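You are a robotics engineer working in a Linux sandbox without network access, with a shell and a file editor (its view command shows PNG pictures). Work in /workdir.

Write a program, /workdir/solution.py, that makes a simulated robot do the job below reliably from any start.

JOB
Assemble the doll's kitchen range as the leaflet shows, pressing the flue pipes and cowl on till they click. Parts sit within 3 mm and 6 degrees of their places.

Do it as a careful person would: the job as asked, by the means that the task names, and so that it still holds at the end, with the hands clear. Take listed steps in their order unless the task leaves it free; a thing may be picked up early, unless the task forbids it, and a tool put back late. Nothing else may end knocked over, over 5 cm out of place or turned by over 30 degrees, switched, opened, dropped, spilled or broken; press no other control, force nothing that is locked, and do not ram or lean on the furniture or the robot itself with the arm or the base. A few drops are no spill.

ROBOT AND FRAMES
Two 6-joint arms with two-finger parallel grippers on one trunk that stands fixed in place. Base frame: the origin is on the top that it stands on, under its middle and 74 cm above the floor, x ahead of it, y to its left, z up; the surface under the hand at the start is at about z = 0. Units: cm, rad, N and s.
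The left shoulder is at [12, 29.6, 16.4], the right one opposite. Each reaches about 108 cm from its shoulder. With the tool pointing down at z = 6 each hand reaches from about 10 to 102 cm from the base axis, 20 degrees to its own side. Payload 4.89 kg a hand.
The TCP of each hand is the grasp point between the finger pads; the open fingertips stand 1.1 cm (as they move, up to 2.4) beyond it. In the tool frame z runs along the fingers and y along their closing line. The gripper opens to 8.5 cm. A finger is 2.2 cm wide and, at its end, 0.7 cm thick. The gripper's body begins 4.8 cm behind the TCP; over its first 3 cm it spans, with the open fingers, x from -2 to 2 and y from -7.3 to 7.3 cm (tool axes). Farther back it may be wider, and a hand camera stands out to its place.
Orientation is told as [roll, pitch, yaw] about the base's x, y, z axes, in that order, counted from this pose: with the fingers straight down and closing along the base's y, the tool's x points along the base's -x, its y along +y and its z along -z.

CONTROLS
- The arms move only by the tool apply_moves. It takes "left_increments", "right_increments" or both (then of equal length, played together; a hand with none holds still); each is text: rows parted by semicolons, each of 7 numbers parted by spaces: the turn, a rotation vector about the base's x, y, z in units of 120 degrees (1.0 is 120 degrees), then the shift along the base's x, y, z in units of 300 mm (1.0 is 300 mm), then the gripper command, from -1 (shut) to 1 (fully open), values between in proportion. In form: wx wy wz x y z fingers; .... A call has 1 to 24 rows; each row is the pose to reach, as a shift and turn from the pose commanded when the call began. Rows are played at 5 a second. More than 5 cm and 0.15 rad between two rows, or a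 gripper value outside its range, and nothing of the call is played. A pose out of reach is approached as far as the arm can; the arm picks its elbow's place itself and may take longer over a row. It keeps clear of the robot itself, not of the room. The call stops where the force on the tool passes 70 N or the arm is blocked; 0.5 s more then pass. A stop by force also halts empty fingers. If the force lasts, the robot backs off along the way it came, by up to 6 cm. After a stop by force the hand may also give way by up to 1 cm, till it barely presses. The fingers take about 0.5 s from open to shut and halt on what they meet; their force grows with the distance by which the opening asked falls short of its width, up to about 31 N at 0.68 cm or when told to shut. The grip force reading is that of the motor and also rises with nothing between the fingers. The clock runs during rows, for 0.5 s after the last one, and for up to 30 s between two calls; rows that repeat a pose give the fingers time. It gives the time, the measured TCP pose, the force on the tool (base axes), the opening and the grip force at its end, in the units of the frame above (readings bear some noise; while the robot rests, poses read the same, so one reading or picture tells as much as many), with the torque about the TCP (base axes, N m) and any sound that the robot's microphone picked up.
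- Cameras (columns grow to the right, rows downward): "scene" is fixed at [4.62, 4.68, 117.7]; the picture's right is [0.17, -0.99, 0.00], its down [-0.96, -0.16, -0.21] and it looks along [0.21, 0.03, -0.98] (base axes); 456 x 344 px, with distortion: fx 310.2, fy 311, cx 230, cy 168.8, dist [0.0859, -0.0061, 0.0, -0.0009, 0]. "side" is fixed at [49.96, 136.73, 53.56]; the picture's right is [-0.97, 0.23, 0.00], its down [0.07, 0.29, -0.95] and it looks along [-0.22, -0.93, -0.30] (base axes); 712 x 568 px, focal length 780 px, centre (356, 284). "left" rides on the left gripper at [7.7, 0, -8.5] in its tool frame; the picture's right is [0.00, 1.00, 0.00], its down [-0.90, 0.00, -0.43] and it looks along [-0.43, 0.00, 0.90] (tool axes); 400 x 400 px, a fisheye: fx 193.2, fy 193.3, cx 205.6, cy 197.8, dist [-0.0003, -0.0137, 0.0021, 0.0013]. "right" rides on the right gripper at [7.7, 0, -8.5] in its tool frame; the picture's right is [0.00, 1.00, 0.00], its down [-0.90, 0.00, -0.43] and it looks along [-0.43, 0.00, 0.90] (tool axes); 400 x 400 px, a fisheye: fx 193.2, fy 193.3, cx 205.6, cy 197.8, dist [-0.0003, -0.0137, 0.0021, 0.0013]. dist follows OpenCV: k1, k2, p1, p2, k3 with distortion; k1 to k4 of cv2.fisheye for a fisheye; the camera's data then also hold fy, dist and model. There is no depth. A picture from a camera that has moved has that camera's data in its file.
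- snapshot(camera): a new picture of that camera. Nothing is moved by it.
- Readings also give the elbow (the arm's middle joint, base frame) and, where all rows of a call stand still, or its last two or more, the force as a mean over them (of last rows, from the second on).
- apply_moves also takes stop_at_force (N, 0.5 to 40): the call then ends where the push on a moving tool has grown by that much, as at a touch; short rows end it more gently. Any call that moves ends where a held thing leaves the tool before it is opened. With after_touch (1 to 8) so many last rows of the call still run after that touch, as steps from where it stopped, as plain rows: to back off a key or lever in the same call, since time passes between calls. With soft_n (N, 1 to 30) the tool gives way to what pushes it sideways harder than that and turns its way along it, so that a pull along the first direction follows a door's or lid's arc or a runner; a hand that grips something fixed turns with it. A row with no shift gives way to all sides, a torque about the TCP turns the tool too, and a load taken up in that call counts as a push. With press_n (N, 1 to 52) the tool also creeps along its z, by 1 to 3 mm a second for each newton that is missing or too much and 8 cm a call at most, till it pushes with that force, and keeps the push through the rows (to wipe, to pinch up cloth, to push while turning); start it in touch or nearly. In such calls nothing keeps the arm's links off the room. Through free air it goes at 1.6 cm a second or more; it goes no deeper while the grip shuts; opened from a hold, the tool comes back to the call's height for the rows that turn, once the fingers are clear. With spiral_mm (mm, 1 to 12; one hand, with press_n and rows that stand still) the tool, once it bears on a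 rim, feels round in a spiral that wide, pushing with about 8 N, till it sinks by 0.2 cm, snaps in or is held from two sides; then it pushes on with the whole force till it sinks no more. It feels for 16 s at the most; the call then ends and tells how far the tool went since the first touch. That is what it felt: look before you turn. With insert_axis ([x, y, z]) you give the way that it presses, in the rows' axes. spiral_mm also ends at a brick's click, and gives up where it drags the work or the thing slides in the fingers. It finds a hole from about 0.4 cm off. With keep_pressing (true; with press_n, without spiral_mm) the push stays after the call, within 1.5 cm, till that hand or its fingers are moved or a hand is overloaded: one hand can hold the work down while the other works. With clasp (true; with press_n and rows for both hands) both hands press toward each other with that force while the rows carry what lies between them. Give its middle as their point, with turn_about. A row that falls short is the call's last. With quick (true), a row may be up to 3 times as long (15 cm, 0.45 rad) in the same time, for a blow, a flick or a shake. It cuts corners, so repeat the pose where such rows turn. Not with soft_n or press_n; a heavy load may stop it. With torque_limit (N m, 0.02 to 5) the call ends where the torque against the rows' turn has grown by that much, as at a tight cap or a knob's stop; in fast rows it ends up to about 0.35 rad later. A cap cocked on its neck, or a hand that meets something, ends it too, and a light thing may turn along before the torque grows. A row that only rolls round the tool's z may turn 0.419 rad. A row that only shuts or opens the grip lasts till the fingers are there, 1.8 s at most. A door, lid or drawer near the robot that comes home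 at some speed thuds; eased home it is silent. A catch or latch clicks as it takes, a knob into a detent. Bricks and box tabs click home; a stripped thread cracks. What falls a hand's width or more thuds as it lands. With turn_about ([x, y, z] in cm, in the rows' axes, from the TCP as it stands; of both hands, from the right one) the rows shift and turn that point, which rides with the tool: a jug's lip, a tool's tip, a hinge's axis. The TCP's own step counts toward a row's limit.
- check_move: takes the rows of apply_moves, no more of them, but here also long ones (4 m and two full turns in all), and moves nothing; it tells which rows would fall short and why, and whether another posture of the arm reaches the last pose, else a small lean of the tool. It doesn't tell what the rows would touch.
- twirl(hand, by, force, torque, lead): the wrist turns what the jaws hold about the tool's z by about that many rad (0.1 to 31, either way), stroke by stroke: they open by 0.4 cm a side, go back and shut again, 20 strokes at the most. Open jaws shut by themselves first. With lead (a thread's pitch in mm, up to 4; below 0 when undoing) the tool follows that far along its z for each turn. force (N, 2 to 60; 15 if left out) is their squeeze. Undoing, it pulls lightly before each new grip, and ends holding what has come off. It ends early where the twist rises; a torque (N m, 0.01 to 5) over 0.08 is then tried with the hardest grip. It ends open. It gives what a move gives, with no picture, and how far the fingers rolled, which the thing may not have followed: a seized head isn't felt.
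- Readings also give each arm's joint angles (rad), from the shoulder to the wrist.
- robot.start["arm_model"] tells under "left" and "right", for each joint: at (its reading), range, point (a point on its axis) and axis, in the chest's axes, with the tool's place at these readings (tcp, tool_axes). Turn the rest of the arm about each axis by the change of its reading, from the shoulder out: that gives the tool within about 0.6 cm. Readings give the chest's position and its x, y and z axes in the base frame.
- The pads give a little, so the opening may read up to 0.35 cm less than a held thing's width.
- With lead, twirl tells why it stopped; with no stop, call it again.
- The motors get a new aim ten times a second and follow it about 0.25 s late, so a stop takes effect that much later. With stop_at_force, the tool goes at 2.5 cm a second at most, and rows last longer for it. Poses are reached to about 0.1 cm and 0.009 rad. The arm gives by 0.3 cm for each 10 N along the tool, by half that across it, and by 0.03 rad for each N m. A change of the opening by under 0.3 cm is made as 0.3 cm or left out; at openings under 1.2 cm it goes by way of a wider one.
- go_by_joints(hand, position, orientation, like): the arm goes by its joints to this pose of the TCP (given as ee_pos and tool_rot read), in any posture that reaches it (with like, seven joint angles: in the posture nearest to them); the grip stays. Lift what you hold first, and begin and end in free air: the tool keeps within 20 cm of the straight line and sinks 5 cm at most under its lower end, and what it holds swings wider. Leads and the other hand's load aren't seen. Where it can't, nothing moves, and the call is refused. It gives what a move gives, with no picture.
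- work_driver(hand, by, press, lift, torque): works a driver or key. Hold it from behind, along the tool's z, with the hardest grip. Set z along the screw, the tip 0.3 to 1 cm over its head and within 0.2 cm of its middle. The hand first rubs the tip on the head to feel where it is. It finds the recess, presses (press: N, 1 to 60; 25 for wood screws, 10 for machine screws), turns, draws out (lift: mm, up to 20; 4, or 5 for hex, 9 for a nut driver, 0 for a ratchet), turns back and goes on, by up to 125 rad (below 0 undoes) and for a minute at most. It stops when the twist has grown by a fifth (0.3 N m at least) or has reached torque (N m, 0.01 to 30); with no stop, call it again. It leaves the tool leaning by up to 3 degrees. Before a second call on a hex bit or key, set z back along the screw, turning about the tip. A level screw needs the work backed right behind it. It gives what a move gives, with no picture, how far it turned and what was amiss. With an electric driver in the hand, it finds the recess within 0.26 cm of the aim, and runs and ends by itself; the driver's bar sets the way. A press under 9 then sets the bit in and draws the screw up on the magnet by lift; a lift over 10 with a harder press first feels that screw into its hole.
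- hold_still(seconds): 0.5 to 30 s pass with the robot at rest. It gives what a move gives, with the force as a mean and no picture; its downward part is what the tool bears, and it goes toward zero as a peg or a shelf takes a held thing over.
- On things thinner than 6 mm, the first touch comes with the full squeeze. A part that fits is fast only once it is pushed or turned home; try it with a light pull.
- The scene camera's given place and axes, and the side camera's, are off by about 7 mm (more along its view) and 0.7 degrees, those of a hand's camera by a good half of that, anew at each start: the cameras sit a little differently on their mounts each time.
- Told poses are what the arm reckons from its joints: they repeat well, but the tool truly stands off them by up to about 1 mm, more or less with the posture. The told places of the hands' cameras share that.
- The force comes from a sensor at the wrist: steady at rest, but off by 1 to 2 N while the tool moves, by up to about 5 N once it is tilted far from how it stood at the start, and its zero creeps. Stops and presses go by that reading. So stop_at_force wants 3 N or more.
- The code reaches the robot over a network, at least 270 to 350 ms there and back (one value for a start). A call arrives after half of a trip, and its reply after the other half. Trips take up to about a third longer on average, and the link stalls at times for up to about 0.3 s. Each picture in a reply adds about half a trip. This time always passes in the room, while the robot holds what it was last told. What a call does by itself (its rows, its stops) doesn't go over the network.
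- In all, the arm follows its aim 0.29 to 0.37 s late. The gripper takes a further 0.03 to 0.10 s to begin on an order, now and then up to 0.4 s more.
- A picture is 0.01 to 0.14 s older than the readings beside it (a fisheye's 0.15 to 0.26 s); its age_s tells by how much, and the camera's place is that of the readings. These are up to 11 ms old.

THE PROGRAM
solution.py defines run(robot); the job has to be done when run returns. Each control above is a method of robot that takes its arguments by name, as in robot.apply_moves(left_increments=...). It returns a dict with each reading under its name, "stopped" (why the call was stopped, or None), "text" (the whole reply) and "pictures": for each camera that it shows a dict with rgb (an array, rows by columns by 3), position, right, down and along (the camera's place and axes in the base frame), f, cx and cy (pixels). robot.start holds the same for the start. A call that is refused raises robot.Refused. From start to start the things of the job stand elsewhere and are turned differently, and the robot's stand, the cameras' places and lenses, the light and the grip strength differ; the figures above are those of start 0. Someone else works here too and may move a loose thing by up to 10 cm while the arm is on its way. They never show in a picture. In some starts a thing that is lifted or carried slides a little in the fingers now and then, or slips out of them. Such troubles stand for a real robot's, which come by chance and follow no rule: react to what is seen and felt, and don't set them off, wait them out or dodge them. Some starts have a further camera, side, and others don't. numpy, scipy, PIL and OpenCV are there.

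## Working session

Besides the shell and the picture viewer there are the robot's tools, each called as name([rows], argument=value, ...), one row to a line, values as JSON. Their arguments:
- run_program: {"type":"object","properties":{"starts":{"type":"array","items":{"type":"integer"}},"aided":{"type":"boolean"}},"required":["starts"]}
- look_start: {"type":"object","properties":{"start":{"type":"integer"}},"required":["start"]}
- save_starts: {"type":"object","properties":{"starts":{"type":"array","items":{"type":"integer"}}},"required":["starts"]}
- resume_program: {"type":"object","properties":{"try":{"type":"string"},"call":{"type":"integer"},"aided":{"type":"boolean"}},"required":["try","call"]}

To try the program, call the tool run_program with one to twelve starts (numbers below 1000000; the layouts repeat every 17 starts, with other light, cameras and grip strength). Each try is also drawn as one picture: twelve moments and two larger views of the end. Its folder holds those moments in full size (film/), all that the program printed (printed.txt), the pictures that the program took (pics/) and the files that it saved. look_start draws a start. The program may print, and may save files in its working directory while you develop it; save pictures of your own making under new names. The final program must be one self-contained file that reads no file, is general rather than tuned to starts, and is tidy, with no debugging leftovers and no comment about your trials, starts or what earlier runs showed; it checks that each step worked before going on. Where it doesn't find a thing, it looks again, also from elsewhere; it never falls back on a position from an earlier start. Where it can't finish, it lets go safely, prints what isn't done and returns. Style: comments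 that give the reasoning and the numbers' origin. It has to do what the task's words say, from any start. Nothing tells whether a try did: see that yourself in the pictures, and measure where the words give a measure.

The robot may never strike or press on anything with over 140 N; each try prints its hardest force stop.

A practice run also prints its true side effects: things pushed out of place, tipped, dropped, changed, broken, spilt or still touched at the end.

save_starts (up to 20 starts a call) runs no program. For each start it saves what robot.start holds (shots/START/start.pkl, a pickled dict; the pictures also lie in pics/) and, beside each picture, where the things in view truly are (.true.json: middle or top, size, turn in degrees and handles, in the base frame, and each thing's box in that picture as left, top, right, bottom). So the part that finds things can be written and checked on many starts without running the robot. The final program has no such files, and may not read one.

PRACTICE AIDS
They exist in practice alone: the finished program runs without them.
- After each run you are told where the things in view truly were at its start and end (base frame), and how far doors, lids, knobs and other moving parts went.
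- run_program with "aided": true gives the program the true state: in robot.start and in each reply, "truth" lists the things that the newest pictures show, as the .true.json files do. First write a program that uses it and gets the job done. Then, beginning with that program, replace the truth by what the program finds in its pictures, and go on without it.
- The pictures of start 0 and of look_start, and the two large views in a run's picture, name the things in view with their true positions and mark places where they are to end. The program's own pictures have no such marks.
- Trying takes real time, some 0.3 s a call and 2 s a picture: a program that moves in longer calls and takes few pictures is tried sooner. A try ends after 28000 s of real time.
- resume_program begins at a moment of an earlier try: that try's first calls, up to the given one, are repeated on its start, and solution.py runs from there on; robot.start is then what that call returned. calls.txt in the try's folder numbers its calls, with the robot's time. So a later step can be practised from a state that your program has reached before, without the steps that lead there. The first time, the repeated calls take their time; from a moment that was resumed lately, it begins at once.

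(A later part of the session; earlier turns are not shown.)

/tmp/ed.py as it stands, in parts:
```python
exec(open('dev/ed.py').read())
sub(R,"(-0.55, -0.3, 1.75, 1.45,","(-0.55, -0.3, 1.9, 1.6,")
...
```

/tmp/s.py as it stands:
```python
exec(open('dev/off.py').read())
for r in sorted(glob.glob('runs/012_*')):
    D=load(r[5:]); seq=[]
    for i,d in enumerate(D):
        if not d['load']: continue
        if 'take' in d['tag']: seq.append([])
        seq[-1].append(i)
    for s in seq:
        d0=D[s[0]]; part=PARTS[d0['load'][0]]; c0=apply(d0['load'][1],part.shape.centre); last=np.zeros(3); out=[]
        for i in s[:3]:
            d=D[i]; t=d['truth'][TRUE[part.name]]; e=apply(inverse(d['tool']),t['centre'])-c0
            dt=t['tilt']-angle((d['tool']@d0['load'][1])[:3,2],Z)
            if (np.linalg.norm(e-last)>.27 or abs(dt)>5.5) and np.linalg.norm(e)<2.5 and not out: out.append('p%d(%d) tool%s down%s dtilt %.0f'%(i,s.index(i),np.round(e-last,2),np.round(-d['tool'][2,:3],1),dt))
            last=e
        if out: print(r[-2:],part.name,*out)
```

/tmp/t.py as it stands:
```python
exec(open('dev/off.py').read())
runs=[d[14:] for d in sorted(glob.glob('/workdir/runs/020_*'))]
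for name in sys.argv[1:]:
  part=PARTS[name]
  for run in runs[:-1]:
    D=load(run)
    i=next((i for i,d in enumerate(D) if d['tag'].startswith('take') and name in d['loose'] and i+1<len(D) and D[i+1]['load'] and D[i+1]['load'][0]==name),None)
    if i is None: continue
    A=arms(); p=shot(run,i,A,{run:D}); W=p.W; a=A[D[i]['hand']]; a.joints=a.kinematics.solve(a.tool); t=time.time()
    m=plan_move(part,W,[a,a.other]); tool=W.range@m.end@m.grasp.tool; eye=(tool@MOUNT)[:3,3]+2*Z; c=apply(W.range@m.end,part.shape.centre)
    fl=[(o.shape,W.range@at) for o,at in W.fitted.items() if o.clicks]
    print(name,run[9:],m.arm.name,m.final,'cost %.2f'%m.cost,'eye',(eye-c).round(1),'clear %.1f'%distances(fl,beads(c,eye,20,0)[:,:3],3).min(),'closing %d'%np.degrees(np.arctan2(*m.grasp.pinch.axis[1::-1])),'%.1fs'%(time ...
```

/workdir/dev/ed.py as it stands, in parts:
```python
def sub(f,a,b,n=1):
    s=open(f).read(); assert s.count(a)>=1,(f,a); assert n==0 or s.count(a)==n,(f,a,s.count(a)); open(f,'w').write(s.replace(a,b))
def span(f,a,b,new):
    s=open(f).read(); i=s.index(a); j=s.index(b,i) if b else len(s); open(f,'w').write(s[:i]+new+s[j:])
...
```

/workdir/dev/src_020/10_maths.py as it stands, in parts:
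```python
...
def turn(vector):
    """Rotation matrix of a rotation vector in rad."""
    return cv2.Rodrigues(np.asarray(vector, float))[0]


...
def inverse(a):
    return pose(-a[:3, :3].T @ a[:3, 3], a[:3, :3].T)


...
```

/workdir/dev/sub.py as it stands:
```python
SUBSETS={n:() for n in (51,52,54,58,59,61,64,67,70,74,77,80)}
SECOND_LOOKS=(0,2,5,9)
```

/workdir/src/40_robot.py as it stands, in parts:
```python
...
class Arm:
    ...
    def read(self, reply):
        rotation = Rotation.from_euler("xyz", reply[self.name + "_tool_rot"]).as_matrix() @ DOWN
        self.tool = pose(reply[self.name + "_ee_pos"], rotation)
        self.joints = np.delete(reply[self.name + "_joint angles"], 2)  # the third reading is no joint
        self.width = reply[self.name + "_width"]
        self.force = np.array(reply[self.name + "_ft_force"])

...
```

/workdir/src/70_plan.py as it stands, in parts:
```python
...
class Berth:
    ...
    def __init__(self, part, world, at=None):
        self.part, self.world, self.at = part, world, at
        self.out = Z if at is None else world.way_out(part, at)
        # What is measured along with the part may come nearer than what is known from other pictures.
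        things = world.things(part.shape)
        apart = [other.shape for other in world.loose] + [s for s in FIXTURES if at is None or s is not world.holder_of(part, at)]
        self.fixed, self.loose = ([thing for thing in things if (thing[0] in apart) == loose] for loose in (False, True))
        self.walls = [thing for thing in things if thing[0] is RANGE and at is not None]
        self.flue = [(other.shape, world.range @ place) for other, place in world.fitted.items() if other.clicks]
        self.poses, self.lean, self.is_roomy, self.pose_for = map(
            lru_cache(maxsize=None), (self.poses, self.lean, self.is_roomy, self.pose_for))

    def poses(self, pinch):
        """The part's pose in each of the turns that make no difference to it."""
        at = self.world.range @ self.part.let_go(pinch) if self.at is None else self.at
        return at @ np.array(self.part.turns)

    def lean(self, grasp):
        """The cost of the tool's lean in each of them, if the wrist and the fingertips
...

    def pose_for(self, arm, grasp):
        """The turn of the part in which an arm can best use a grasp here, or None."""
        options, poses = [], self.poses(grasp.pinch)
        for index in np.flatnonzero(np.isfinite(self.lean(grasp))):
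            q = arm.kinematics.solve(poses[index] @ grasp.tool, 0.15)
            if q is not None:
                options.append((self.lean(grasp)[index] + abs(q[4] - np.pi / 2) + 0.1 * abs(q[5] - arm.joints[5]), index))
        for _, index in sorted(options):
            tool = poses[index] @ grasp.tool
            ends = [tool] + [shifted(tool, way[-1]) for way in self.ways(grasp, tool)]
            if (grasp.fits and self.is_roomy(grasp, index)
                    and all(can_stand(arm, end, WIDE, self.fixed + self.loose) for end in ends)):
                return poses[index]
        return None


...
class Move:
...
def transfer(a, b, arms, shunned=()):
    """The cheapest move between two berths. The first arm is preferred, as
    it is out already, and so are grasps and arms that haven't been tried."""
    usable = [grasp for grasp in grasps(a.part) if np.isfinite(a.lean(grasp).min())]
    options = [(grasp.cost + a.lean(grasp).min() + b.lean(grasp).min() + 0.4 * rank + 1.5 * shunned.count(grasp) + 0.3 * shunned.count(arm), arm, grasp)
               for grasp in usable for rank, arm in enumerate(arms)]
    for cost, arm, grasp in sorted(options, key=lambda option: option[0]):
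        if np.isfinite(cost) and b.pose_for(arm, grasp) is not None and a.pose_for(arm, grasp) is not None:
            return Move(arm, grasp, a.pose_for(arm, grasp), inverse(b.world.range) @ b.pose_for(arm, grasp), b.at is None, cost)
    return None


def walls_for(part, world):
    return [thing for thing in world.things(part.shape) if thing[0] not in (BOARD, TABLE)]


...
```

```bash
cd /workdir; cat src/30_models.py src/55_world.py
```

```text
# --------------------------------------------------------------------------
# The kit and the workplace, as measured in the hand cameras' pictures.
# The range's frame: origin under the middle of its body on the board's top,
# x to its back, y to the left (the fire box's side), z up.
# --------------------------------------------------------------------------

BOARD_TOP = 0.9
PLINTH, FLOOR, LEDGE, WALL_TOP, HOB_TOP = 1.13, 2.8, 4.6, 8.4, 9.0  # heights in the range
FIRE_Y, OVEN_Y, INSIDE_X, GROOVE_X = 3.7, -2.4, 0.24, -2.42  # middles in the range
HOB_X, HOLE_X, HOLE_Y, FLUE_X = -0.04, -0.75, 4.12, 1.96  # the hob's middle, its holes and its pin
PIN = 0.9  # length of the pins that take the flue's parts
FORWARD = about(Y, -90)  # takes z to the range's front


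def range_shape():
    tall = (FLOOR, WALL_TOP)
    solids = [Box((-6.2, 4.35), (-9.05, 9.05), (0, PLINTH), "slate"),
              Box((-2.8, 2.8), (-6.2, 6.2), (2.4, FLOOR), "green"),
              Box((-4.2, -2.8), (1.75, 5.7), (2.4, FLOOR), "green"),  # apron
              Box((-2.8, -2.02), (1.5, 5.9), (4.35, LEDGE), "green"),  # sill
              Box((2.5, 2.8), (-6.2, 6.2), tall, "green")]
    solids += [Box((-2.8, 2.8), ys, tall, "green") for ys in ((-6.2, -5.9), (1.1, 1.5), (5.9, 6.2))]
    for ys in ((-5.9, -5.5), (0.7, 1.1), (1.5, 1.9), (5.5, 5.9)):  # lips of the grooves
        solids += [Box(xs, ys, tall, "green") for xs in ((-2.8, -2.62), (-2.2, -2.02))]
    solids += [Box((-2.02, 2.5), ys, (FLOOR, LEDGE), "black") for ys in ((1.5, 1.9), (5.5, 5.9))]
    rim = pose([INSIDE_X, OVEN_Y, FLOOR])
    for s in (-1, 1):
        solids += [Box((1.25 * s, 1.65 * s), (-2.57, 2.57), (0, 0.3), "black", rim),
                   Box((-1.25, 1.25), (2.17 * s, 2.57 * s), (0, 0.3), "black", rim)]
    return Shape(solids, step=0.2)


RANGE = range_shape()
BOARD = Shape([Box((-7.7, 24.3), (-39, 39), (-BOARD_TOP, 0), "board")], step=1.0)
# Two slotted holders and two pegs are fixed on the board.
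SLOT_DEPTH = 1.2


def holder(x, y, length, slot):
    """Four walls round a slot that is 0.36 wide."""
    return Shape([Box(xs, ys, (0, SLOT_DEPTH), "wood", pose([x, y, 0], about(Z, a))) for a in (0, 180)
                  for xs, ys in (((0.18, 0.79), (-length / 2, length / 2)), ((-0.18, 0.18), (slot / 2, length / 2)))])


HOLDERS = {holder(4.78, 23, 5.62, 4.42): 4.42, holder(12.28, 25, 8.2, 7): 7}  # with their slots' lengths
FIXTURES = [*HOLDERS, *(Shape([Cone((0, 0.85), (0.42, 0.42), "wood", pose([4.8, y, 0]))]) for y in (-22.5, -29.5))]
# The leaflet leans back by 36 degrees behind the board; this is the room it may take.
LEAFLET = Shape([Box((0, 20), (-32, 27), (0, 34), "paper", pose([24.3, 0, -BOARD_TOP], about(Y, 36)))], step=4)
# In the base frame: the walls, the shelf over the table's back, and the feet of the mast and the arms.
ROOM = Shape([Box((72, 90), (-80, 100), (0, 120), "wall"), Box((-60, 90), (-80, -61.5), (0, 120), "wall"),
              Box((45, 90), (-80, 100), (68, 120), "wall")], step=20)
MAST = Shape([Cone((0, 4.8), (5.3, 5.3), "robot"), Cone((4.8, 9), (4.6, 3.4), "robot"),
              Box((-7, 7), (-2.8, 2.8), (8.5, 12), "robot")], step=0.5)
FEET = [Shape([Cone((0, 3), (8.3, 8.3), "robot", pose([6, y, 0]))], step=0.5) for y in (-42, 42)]


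# Where a pinch's middle may lie on the pad, from its end and from its middle line, and what that costs.
BITES = ((0.8, 0, 0), (0.55, 0, 0.3), (0.55, 0.5, 0.6), (0.55, -0.5, 0.6), (0.3, 0, 1), (0.35, 0.75, 1.3), (0.35, -0.75, 1.3))


@dataclass(eq=False)
class Pinch:
    """Two opposite faces that the pads can take: their middle, the closing
    line and the width. Round or sloping faces let the pads climb off."""
    point: tuple
    axis: np.ndarray
    width: float
    room: float = 1.0  # how much wider the jaws open on their way to it
    cost: float = 0.0
    short: float = 0.0  # the fingers are in the way for so much of the way in


@dataclass(eq=False)
class Part:
    name: str
    shape: Shape
    seat: tuple  # where the middle of its underside ends, in the range
    order: int  # in how many turns about its z it looks the same
    pinches: list
    travel: float  # the straight way in, from where it first comes close
    play: float  # how far it may be off to the side on that way
    wires: list = ()  # thin handles on a round body; only they tell how it is turned
    out: tuple = (0, 0, 1)  # the way in, reversed
    tipped: tuple = (0, 0)  # degrees and height at which it is let go, where no finger fits behind it
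    clicks: bool = False
    push: tuple = None  # where the shut fingertips are when they push it home
    top: float = 0  # its height in the middle, if the fingertips can rub it into place
    host: str = None  # the part that it is centred on, if not the range

    def __post_init__(self):
        self.is_door = "door" in self.name
        self.lead = 1.5 if self.out[2] else 0.6  # the hand waits so far before the way in
        self.turns = [pose(rotation=about(Z, 360 * i / self.order)) for i in range(self.order)]
        self.plain = replace(self, order=ROUND, wires=()) if self.wires else self
        if self.wires:
            self.shape = Shape(self.shape.solids + self.wires, self.shape.holes)
        # What is measured once the turn is known. A wire under 2 mm is too thin to show two edges.
        self.has_thick_wires = any(rod.radius > 0.1 for rod in self.wires)
        self.figure = self.shape if self.has_thick_wires else self.plain.shape

    def let_go(self, pinch):
        """The pose in the range at which the fingers leave it."""
        degrees, height = self.tipped
        at = turned(np.eye(4), about(Y, -degrees), self.shape.low * X)
        return shifted(at, np.add(self.seat, height * Z + pinch.short * np.array(self.out)))


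ROUND = 24


def knob(at, scale):
    profile = [(0, 0.16), (0.43, 0.16), (0.43, 0.4), (0.9, 0.4), (1.03, 0.24)]
    return lathe(np.array(profile) * scale, "brass", pose(at, FORWARD))


def door(name, width, height, knob_y, seat):
    shape = Shape([Box((-0.15, 0.15), (-width / 2, width / 2), (0, height), "cream"),
                   *knob((-0.15, knob_y, height / 2), (0.95, 0.88))])
    pinches = [Pinch((-0.78, knob_y, height / 2), Y, 0.7, 1.2, 1.0, height - 1.3),  # face up: by its knob
               Pinch((0, 0.6 - width / 2, height / 2), Z, height),  # face down: by its ends, where the knob props it up
               Pinch((0, 1.7 - width / 2, height / 2), Z, height, 0.7, 1.0),
               Pinch((0, 0, height - 0.3), X, 0.3, 1.4),  # upright: by its faces
               Pinch((0, -0.9, height - 0.4), X, 0.3, 1.4, 0.3, 0.5),  # on its side: by its faces, nearer to the upper corner
               Pinch((0, 0.45 - width / 2, height - 0.45), X, 0.3, 1.4, 1.5, 1.5)]
    return Part(name, shape, seat, 1, pinches, height, 0.06, push=(0, 0, height))


def pipe(name, length, paint, height, host):
    profile = [(0, 0.82), (0.52, 0.82), (0.52, 0.75), (length - 0.3, 0.75), (length - 0.3, 0.81), (length, 0.81)]
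    shape = Shape(lathe(profile, paint) + pin(pose([0, 0, length])), [Cone((-0.003, 1), (0.55, 0.55), paint)])
    pinches = [Pinch((0, 0, z), Y, 1.5, 1.0, abs(z - 0.6 * length) / 3) for z in np.arange(length - 0.9, 0.8, -0.9)]
    return Part(name, shape, (FLUE_X, 0, height), ROUND, pinches, PIN, 0.12,
                clicks=True, push=(0, 0, length + PIN), host=host)


def pin(at):
    return lathe([(0, 0.5), (0.67, 0.5), (PIN, 0.37)], "silver", at)


def kit():
    bars = [Box((c - 0.2, c + 0.2), (-1.8, 1.8), (0, 0.3), "black", pose(rotation=about(Z, a)))
            for c in (-0.96, 0, 0.96) for a in (0, 90)]
    walls = [Box((1.8, 2.1), (-2.1, 2.1), (0, 1.3), "black", pose(rotation=about(Z, a))) for a in range(0, 360, 90)]
    tin = [Box((-1, 1), (-1.5, 1.5), (1.37, 1.87), "loaf"), Box((-0.64, 0.64), (-1.87, 1.87), (1.37, 1.87), "loaf"),
           Box((-1.15, 1.15), (-2.07, 2.07), (0, 1.37), "silver")]
    pan = Shape([Box((0.2, 4.9), (-1.5, 1.5), (0, 0.2), "black"), Box((-0.27, 0), (-1.7, 1.7), (0, 1.75), "cream"),
                 *(Box(xs, (-1.5, 1.5), (0, 1.2), "black") for xs in ((0, 0.2), (4.9, 5.1))),
                 *(Box((0, 5.1), (1.5 * s, 1.7 * s), (0, 1.2), "black") for s in (-1, 1)),
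                 *knob((-0.27, 0, 0.82), (1.32, 1.15))])
    hob = Shape([Box((-2.92, 2.92), (-6.62, 6.62), (0.47, 1.07), "black"), *pin(pose([FLUE_X - HOB_X, 0, 1.07])),
                 *(Box((-1.88, 2.44), (5.5 * s, 5.78 * s), (0, 0.47), "black") for s in (-1, 1))],
                [Cone((0.467, 1.073), (1.3, 1.3), "black", pose([HOLE_X - HOB_X, HOLE_Y * s, 0])) for s in (-1, 0, 1)])
    cowl = Shape(lathe([(0, 0.83), (1.2, 0.83), (1.2, 1.15), (1.38, 1.15), (2.08, 0.18)], "black"),
                 [Cone((-0.003, 1), (0.55, 0.55), "black")])
    pot = Shape(lathe([(0, 1.1), (0.4, 1.1), (0.4, 1.4), (0.6, 1.55), (2.6, 1.55)], "copper"),
                [Cone((0.71, 2.603), (1.35, 1.35), "lining"), Cone((0.7, 0.72), (1.35, 1.35), "copper")])
    handle = np.array([(-0.39, 1.55, 2.19), (-0.39, 1.88, 2.19), (0.39, 1.88, 2.19), (0.39, 1.55, 2.19)])
    cover = lathe([(0, 1.08), (0.4, 1.08), (0.4, 1.55), (0.62, 1.55), (0.72, 0.37), (1.23, 0.37),
                   (1.23, 0.6), (2.0, 0.6), (2.15, 0.42)], "silver")
    lid = (lathe([(0, 1.2), (0.5, 1.2), (0.5, 1.55), (0.7, 1.55), (1.08, 0.3)], "copper")
           + lathe([(1.08, 0.3), (1.28, 0.3), (1.28, 0.49), (1.9, 0.49)], "black"))
    kettle = lathe([(0, 1.05), (0.35, 1.05), (0.35, 1.4), (0.8, 1.6), (1.8, 1.59), (2.42, 1.32), (2.78, 0.2)], "blue")
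    spout = wire([(0, -1.55, 1.5), (0, -1.97, 1.84), (0, -2.2, 2.49)], 0.18, "blue")
    bow = wire([(0, 1.07 * np.cos(a), 2.53 + 1.5 * np.sin(a)) for a in np.linspace(0, np.pi, 9)], 0.14, "black")
    return [  # in the leaflet's order; within a step, the oven door and the pot go first, to have room for the fingers
        Part("grate", Shape(bars + walls), (INSIDE_X, FIRE_Y, LEDGE), 4,
             [Pinch((-1.95, 0, 1.0), X, 0.3, 1.0), Pinch((0, 0, 0.65), X, 4.2, 1.0, 2.0)], 3.8, 0.1, top=0.3),
        Part("loaf tin", Shape(tin), (INSIDE_X, OVEN_Y, FLOOR), 2,
             [Pinch((0, 0, 1.15), X, 2.3), Pinch((0, 0, 0.9), Y, 4.14, 1.0, 1.0)], 6.0, 0.1, tipped=(20, 0.03), top=2.1),
        Part("coal", Shape(lathe([(0, 1.6), (0.88, 1.6), (1.44, 1.13), (1.68, 0.8)], "coal")),
             (INSIDE_X, FIRE_Y, LEDGE + 0.3), ROUND, [Pinch((0, 0, 0.8), X, 3.17)], 3.0, 0.2, tipped=(25, 0.9), top=1.7),
        Part("ash pan", pan, (-2.8, FIRE_Y, FLOOR), 1,
             [Pinch((0, 0, 1.0), Y, 3.44, short=2.0), *(Pinch((x, 0, 0.9), Y, 3.44, 0.9, 0.5, 5.1) for x in (2.2, 3.8)),
              *(Pinch((2.5, y, 0.95), Y, 0.2, 1.1, 1.0, 5.1) for y in (-1.6, 1.6))],
             5.1, 0.1, out=(-1, 0, 0), push=(-2.7, 0, 0.45)),
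        door("oven door", 6.87, 5.56, -2.32, (GROOVE_X, OVEN_Y, FLOOR)),
        door("fire door", 4.26, 3.78, -1.08, (GROOVE_X, FIRE_Y, LEDGE)),
        Part("hob", hob, (HOB_X, 0, WALL_TOP - 0.47), 1, [Pinch((0, 0, 0.85), X, 5.8)], 0.5, 0.1),
        pipe("long pipe", 5.2, "black", HOB_TOP, "hob"),
        pipe("brass pipe", 2.8, "brass", HOB_TOP + 5.2, "long pipe"),
        Part("cowl", cowl, (FLUE_X, 0, HOB_TOP + 8), ROUND, [Pinch((0, 0, 1.28), Y, 2.28)], PIN, 0.12,
             clicks=True, push=(0, 0, 2.08), host="brass pipe"),
        Part("pot", pot, (HOLE_X, 0, HOB_TOP - 0.4), 2,
             [Pinch((0, 0, 1.9), about(Z, a) @ X, 3.1, 1.5 if abs(a) > 40 else 1.0, 0.3 * bool(a % 90)) for a in range(-60, 91, 30)],
             0.5, 0.15, wire(handle, 0.06, "brass") + wire(handle * [1, -1, 1], 0.06, "brass"), host="hob"),
        Part("cover", Shape(cover), (HOLE_X, HOLE_Y, HOB_TOP - 0.4), ROUND,
             [Pinch((0, 0, 1.65), Y, 1.2), Pinch((0, 0, 0.5), Y, 3.1, 1.0, 2.0)], 0.5, 0.15, host="hob"),
        Part("kettle", Shape(kettle), (HOLE_X, -HOLE_Y, HOB_TOP - 0.4), 1,
             [*(Pinch((0, 0, 1.4), about(Z, a) @ X, 3.2, 1.0, abs(a) / 100) for a in (0, -30, 30)), Pinch((0, 0, 3.95), X, 0.4, 1.4, 2.5)],
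             0.5, 0.15, spout + bow, host="hob"),
        Part("lid", Shape(lid), (HOLE_X, 0, HOB_TOP + 1.7), ROUND,
             [Pinch((0, 0, 1.62), Y, 0.98), Pinch((0, 0, 0.6), Y, 3.1, 1.0, 2.0)], 0.5, 0.12, host="pot"),
    ]


# --------------------------------------------------------------------------
# What is known of where things are.
# --------------------------------------------------------------------------

@lru_cache(maxsize=None)
def hull_of(part):
    """A part's convex hull, about its middle of mass."""
    shape = part.shape
    cloud = np.random.default_rng(0).uniform(shape.low, shape.high, (20000, 3))
    return ConvexHull(shape.skin - cloud[shape.distance(cloud) < 0].mean(axis=0))


def mass_height(part, rotations):
    """How high a part's middle of mass is above a flat top, for rotations (..., 3, 3)."""
    hull = hull_of(part)
    return (-rotations[..., 2, :] @ hull.points[hull.vertices].T).max(axis=-1)


@lru_cache(maxsize=None)
def rests(part):
    """The ways in which a part can lie on a flat top, as rotations, upright first.
    It lies steadily where no tilt of 12 degrees would lower its middle."""
    tilts = np.array([about(about(Z, a) @ X, 12) for a in range(0, 360, 3)])
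    found = []
    for *down, depth in sorted(hull_of(part).equations, key=lambda face: (face[2] > -0.999, -face[3])):
        if any(np.dot(down, t[:3, :3] @ rest[2]) < -0.9 for rest in found for t in part.turns):
            continue
        if part.order == ROUND:
            down = (np.hypot(*down[:2]), 0, down[2])
        rest = swing(down, -Z)
        if mass_height(part, tilts @ rest).min() > -depth - 0.003:
            found.append(rest)
    return found


def tippings(part, rest):
    """Rotations from which a part that is let go falls back into a rest, with 15 degrees to spare."""
    for axis in (X, -X, Y, -Y):
        tipped = np.array([about(axis, a) @ rest for a in range(0, 95, 5)])
        highest = np.argmax(np.diff(mass_height(part, tipped), append=0) < 0)
        if highest > 5:
            yield tipped[highest - 3]


def headings(part, rest):
    """A rest turned about the vertical, in steps that move the part's rim by about a centimetre."""
    span = 360 / part.order if abs(rest[2, 2]) > 0.99 else 360
    return [about(Z, a) @ rest for a in np.linspace(0, span, int(span * part.shape.radius / 55) + 1, endpoint=False)]


class World:
    def __init__(self):
        self.board = None  # the range's pose at first; it gives the board, what is fixed on that, and the leaflet
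        self.range = None  # its pose now: it stands loose, and a push can move it
        self.loose = {}  # the parts that lie about, with their poses
        self.fitted = {}  # the parts in the range, with their poses in it
        self.met = set()  # the names of the parts that have been seen so far

    def fixed(self):
        furniture = [(shape, np.eye(4)) for shape in (TABLE, ROOM, MAST, *FEET)]
        if self.range is None:
            return furniture
        return (furniture + [(shape, self.board) for shape in (BOARD, LEAFLET, *FIXTURES)] + [(RANGE, self.range)]
                + [(part.shape, self.range @ at) for part, at in self.fitted.items()])

    def things(self, *but):
        """Everything but the given shapes."""
        things = self.fixed() + [(part.shape, at) for part, at in self.loose.items()]
        return [thing for thing in things if thing[0] not in but]

    def place_range(self, at):
        """Takes a measured pose of the range, less the tilt and height that are the arm's own error."""
        level = swing(at[:3, 2], Z) @ at[:3, :3]
        x, y, _ = apply(at, RANGE.centre) - level @ RANGE.centre
        self.range = pose([x, y, BOARD_TOP], level)

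    def holder_of(self, part, at):
        """The holder in which a part stands at a pose, if any."""
        foot = apply(inverse(self.board) @ at, part.shape.solids[0].at[:3, 3])
        return next((holder for holder in HOLDERS if part.is_door and abs(at[2, 0]) < 0.2
                     and np.all(np.abs(foot - holder.centre)[:2] < (0.5, 2))), None)

    def propped_poses(self, part):
        """A door that lies flat can't be taken by its faces. It can when it stands on the plinth on the
        side that is far from its knob, leaning by the knob on a side wall, its top beyond the wall's end."""
        if not part.is_door:
            return []
        knob_head = np.array(part.pinches[0].point)
        lean = np.degrees(np.arctan2(0.85, part.shape.high[1] - knob_head[1]))
        rotation = about(X, -lean) @ np.column_stack([-Y, -Z, X])
        skin = part.shape.skin @ rotation.T
        at = pose([2.35 - knob_head[2], -6.2 - skin[:, 1].max(), PLINTH - skin[:, 2].min()], rotation)
        return [self.range @ pose(rotation=about(Z, a)) @ at for a in (0, 180)]

    def is_propped(self, part, at):
        return any(np.all(np.less(gap(at, propped), (1, 12))) for propped in self.propped_poses(part))

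    def way_out(self, part, at):
        """Up, and for a propped door also away from the range's corner."""
        corner = np.sign(apply(inverse(self.range) @ at, part.shape.centre)) * (0.5, 0.5, 0)
        return unit(Z + self.is_propped(part, at) * self.range[:3, :3] @ corner)

    def ground(self, points):
        """Height of the table, the board, the plinth or the fitted hob under each point."""
        heights = np.zeros(len(points))
        if self.range is None:
            return heights
        tops = [(BOARD, self.board), (RANGE, self.range)] + [(p.shape, self.range @ at) for p, at in self.fitted.items() if p.name == "hob"]
        for shape, at in tops:
            box = shape.solids[0]
            local = apply(inverse(at @ box.at), points)
            heights[np.all(np.abs(local[:, :2]) < box.half[:2], axis=1) & (local[:, 2] > -4.5)] = (at @ box.at)[2, 3] + box.half[2]
        return heights

    def laid(self, shape, rotation, point):
        """The pose of a shape that is let down at a point until it touches."""
        at = pose(point - rotation @ shape.centre, rotation)
        skin = apply(at, shape.skin)
        return shifted(at, Z * (self.ground(skin * (1, 1, 0) + point[2] * Z) - skin[:, 2]).max())

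    def tilts(self, shape, point, step):
        """A part that lies across the edge of the board or plinth may lean away from it."""
        ring = np.array([about(Z, a) @ X for a in range(0, 360, 10)])
        heights = self.ground(point + shape.radius * ring)
        if not 0.5 < np.ptp(heights) < 3:
            return [np.eye(3)]
        return [about(cross(heights @ ring, Z), a) for a in range(0, 52, step)]

    def leanings(self, shape, rotation, point):
        """The tilts at which it lies lowest there, as poses."""
        poses = [self.laid(shape, tilt @ rotation, point) for tilt in self.tilts(shape, point, 2)]
        heights = np.array([apply(at, shape.centre)[2] for at in poses])
        return [poses[i] for i in np.flatnonzero(heights == ndimage.minimum_filter1d(heights, 9))]
```

```bash
cd /workdir; cat dev/ed.py; grep -n "pose_for" src/*.py dev/*.py | grep -v "^dev/src" | head -20
cat > /tmp/e.py <<'EOF'
exec(open('dev/ed.py').read())
sub(P,"self.poses, self.lean, self.is_roomy, self.pose_for = map(\n            lru_cache(maxsize=None), (self.poses, self.lean, self.is_roomy, self.pose_for))","self.poses, self.lean, self.is_roomy, self.turn_for = map(\n            lru_cache(maxsize=None), (self.poses, self.lean, self.is_roomy, self.turn_for))")
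sub(P,'''    def pose_for(self, arm, grasp):
        """The turn of the part in which an arm can best use a grasp here, or None."""''','''    def turn_for(self, arm, grasp):
        """The turn of the part in which an arm can best use a grasp here, or None: its
        pose, and how much more it costs than the grasp's cheapest turn."""''')
sub(P,"                return poses[index]\n","                return poses[index], self.lean(grasp)[index] - self.lean(grasp).min()\n")
span(P,"    for cost, arm, grasp in sorted(options, key=lambda option: option[0]):","def walls_for",'''    best = None
    for least, arm, grasp in sorted(options, key=lambda option: option[0]):
        if least > (best.cost - 0.5 if best else 1000):
            break
        if b.turn_for(arm, grasp) and a.turn_for(arm, grasp):
            (start, more), (end, further) = a.turn_for(arm, grasp), b.turn_for(arm, grasp)
            if best is None or least + more + further < best.cost:
                best = Move(arm, grasp, start, inverse(b.world.range) @ end, b.at is None, least + more + further)
    return best


''')
EOF
./py /tmp/e.py; sed -n '/^def transfer/,/^def walls_for/p' src/70_plan.py; echo "SUBSETS={}" > dev/sub.py; head -12 dev/off.py
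```

```text
def sub(f,a,b,n=1):
    s=open(f).read(); assert s.count(a)>=1,(f,a); assert n==0 or s.count(a)==n,(f,a,s.count(a)); open(f,'w').write(s.replace(a,b))
def span(f,a,b,new):
    s=open(f).read(); i=s.index(a); j=s.index(b,i) if b else len(s); open(f,'w').write(s[:i]+new+s[j:])
MO,R,S,W,G,F,P,J=['src/%s.py'%n for n in '30_models 40_robot 50_space 55_world 60_sight 65_find 70_plan 80_job'.split()]
src/70_plan.py:54:        self.poses, self.lean, self.is_roomy, self.pose_for = map(
src/70_plan.py:55:            lru_cache(maxsize=None), (self.poses, self.lean, self.is_roomy, self.pose_for))
src/70_plan.py:96:    def pose_for(self, arm, grasp):
src/70_plan.py:142:        if np.isfinite(cost) and b.pose_for(arm, grasp) is not None and a.pose_for(arm, grasp) is not None:
src/70_plan.py:143:            return Move(arm, grasp, a.pose_for(arm, grasp), inverse(b.world.range) @ b.pose_for(arm, grasp), b.at is None, cost)
dev/t_side.py:13:            g=next((g for g in gs[:300] if seat.pose_for(arm,g) is not None),None)
dev/t_side.py:16:                end=seat.pose_for(arm,g)@g.tool; arm.opening=g.pinch.width
def transfer(a, b, arms, shunned=()):
    """The cheapest move between two berths. The first arm is preferred, as
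    it is out already, and so are grasps and arms that haven't been tried."""
    usable = [grasp for grasp in grasps(a.part) if np.isfinite(a.lean(grasp).min())]
    options = [(grasp.cost + a.lean(grasp).min() + b.lean(grasp).min() + 0.4 * rank + 1.5 * shunned.count(grasp) + 0.3 * shunned.count(arm), arm, grasp)
               for grasp in usable for rank, arm in enumerate(arms)]
    best = None
    for least, arm, grasp in sorted(options, key=lambda option: option[0]):
        if least > (best.cost - 0.5 if best else 1000):
            break
        if b.turn_for(arm, grasp) and a.turn_for(arm, grasp):
            (start, more), (end, further) = a.turn_for(arm, grasp), b.turn_for(arm, grasp)
            if best is None or least + more + further < best.cost:
                best = Move(arm, grasp, start, inverse(b.world.range) @ end, b.at is None, least + more + further)
    return best


def walls_for(part, world):
# offline helpers: rebuild Picture objects from saved shots
import pickle,glob,time,sys,os
DEBUG=False
def trace(*a): pass
def note(*a):
    if DEBUG: print(*a)
for f in sorted(glob.glob('/workdir/src/*.py')): exec(compile(open(f).read(),f,'exec'))
from vw import load,sheet
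from lay import SH
np.set_printoptions(suppress=True,linewidth=220,precision=3)
RUNS=[d[14:] for d in sorted(glob.glob('/workdir/runs/00[89]_*'))]
NAME={'fire grate':'grate','glowing coal heap':'coal','loaf tin':'loaf tin','ash pan':'ash pan','fire door panel':'fire door','oven door panel':'oven door','hob plate':'hob','hotplate cover':'cover','stew pot':'pot','stew pot lid':'lid','tiny kettle':'kettle','long flue pipe':'long pipe','brass flue pipe':'brass pipe','flue cowl':'cowl'}
```

```bash
cd /workdir; cat > /tmp/e.py <<'EOF'
exec(open('dev/ed.py').read())
sub(P,"        if least > (best.cost - 0.5 if best else 1000):\n","        if least >= (best.cost - 0.5 if best else np.inf):  # a slightly cheaper one isn't worth the search\n")
EOF
./py /tmp/e.py; (./py /tmp/t.py pot cover > /tmp/o1 2>&1 &  ./py /tmp/t.py kettle lid > /tmp/o2 2>&1; wait); cat /tmp/o1 /tmp/o2
```

```text
pot 51 right True cost 0.39 eye [-10.    0.   10.3] clear 1.9 closing 90 0.5s
pot 52 right True cost 0.38 eye [-10.    0.1  10.3] clear 1.7 closing 90 0.7s
pot 54 right False cost 4.37 eye [ 1.3  4.9 14.4] clear 3.0 closing -59 54.2s
pot 58 right True cost 0.65 eye [-8.7 -5.  10.3] clear 1.9 closing -59 0.8s
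pot 59 right True cost 1.47 eye [-11.7   0.    7.4] clear 1.8 closing 90 3.0s
pot 61 right True cost 0.70 eye [-9.  -4.4 10.3] clear 1.8 closing -59 0.8s
pot 64 right True cost 0.69 eye [-8.7 -5.  10.3] clear 1.8 closing -59 0.6s
pot 67 right True cost 0.85 eye [-11.7   0.1   7.4] clear 1.8 closing 90 0.9s
pot 70 right False cost 3.33 eye [ 0.   1.7 15.1] clear 3.0 closing 0 54.9s
pot 74 right True cost 0.70 eye [-8.7 -5.  10.3] clear 1.8 closing -59 0.6s
pot 77 right True cost 0.68 eye [-8.7  5.  10.3] clear 1.8 closing 59 0.8s
cover 51 right True cost 0.66 eye [-2.4 -4.1 14.6] clear 1.5 closing 90 1.1s
cover 52 right True cost 0.00 eye [-2.  -7.4 12.7] clear 1.2 closing 90 0.1s
cover 54 right True cost 0.64 eye [ 2.7  9.7 10.6] clear 3.0 closing 90 0.9s
cover 58 left True cost 2.07 eye [ 1.  -1.7 15.6] clear 1.3 closing 90 4.3s
cover 59 right True cost 0.00 eye [-2.  -7.4 12.7] clear 1.2 closing 90 0.1s
cover 61 right True cost 0.30 eye [ 0.5  7.7 12.9] clear 3.0 closing 90 0.4s
cover 64 right True cost 0.60 eye [ 0.   8.2 12.9] clear 3.0 closing 90 0.9s
cover 67 right False cost 4.30 eye [ 1.3  4.7 14.8] clear 3.0 closing 90 21.9s
cover 70 right True cost 0.60 eye [ 0.   8.2 12.9] clear 3.0 closing 90 0.7s
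cover 74 right True cost 0.66 eye [-2.4 -4.1 14.6] clear 1.4 closing 90 2.9s
cover 77 right True cost 0.66 eye [-2.4 -4.1 14.6] clear 1.5 closing 90 1.2s
kettle 51 left True cost 0.68 eye [-0.  -9.7  9.2] clear 3.0 closing 0 0.3s
kettle 52 right True cost 0.96 eye [-5.1 -8.3  9.2] clear 3.0 closing -29 0.4s
kettle 54 right True cost 0.67 eye [-0.  -9.7  9.2] clear 3.0 closing 0 0.2s
kettle 58 left True cost 0.66 eye [-0.  -9.7  9.2] clear 3.0 closing 0 0.2s
kettle 59 right True cost 1.67 eye [-2.4  4.5 13.5] clear 1.5 closing 29 1.1s
kettle 61 right True cost 0.99 eye [-2.1  4.6 13.2] clear 1.5 closing 29 0.3s
kettle 64 right True cost 0.66 eye [-0.  -9.7  9.2] clear 3.0 closing 0 0.2s
kettle 67 right True cost 0.00 eye [ 0.   8.1 11.3] clear 0.8 closing 0 0.4s
kettle 70 right True cost 0.69 eye [-0.  -9.7  9.2] clear 3.0 closing 0 0.4s
kettle 74 right True cost 0.64 eye [-0.  -9.7  9.2] clear 3.0 closing 0 0.2s
kettle 77 right True cost 0.65 eye [ 0.  -9.7  9.2] clear 3.0 closing 0 0.5s
lid 51 left True cost 0.60 eye [-8.2  0.  13. ] clear 1.9 closing 90 0.7s
lid 52 right True cost 2.55 eye [-11.3   0.    8.3] clear 1.8 closing 90 7.6s
lid 54 right True cost 0.60 eye [-8.2  0.  13. ] clear 1.8 closing 90 0.3s
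lid 58 right True cost 2.74 eye [-11.3  -0.    8.3] clear 1.9 closing 90 8.9s
lid 59 right True cost 1.37 eye [-8.8 -5.1 10.9] clear 1.9 closing 90 2.9s
lid 61 left True cost 1.30 eye [-8.4  0.3 13.2] clear 1.9 closing 90 0.6s
lid 64 right True cost 1.37 eye [-9.8 -2.6 10.9] clear 1.8 closing 90 0.8s
lid 67 right True cost 1.36 eye [-8.8 -5.1 10.9] clear 1.9 closing 90 1.7s
lid 70 left True cost 0.60 eye [-8.2 -0.  13. ] clear 1.9 closing 90 0.3s
lid 74 right True cost 1.44 eye [-8.8 -5.1 10.9] clear 1.8 closing 90 0.3s
lid 77 right True cost 2.76 eye [-11.3  -0.    8.3] clear 1.9 closing 90 5.7s
```

```bash
cd /workdir; cat dev/build.sh; dev/build.sh dev/sub.py dev/log.py; ./py -c "import ast;ast.parse(open('solution.py').read())" 2>&1 | tail -1; wc -l solution.py; cp -r src dev/src_021
```

```text
#!/bin/sh
# usage: build.sh [extra files]: concatenates src/*.py (+ extras) into solution.py
cd /workdir; cat src/*.py "$@" > solution.py; python3 -m py_compile solution.py
2358 solution.py
```

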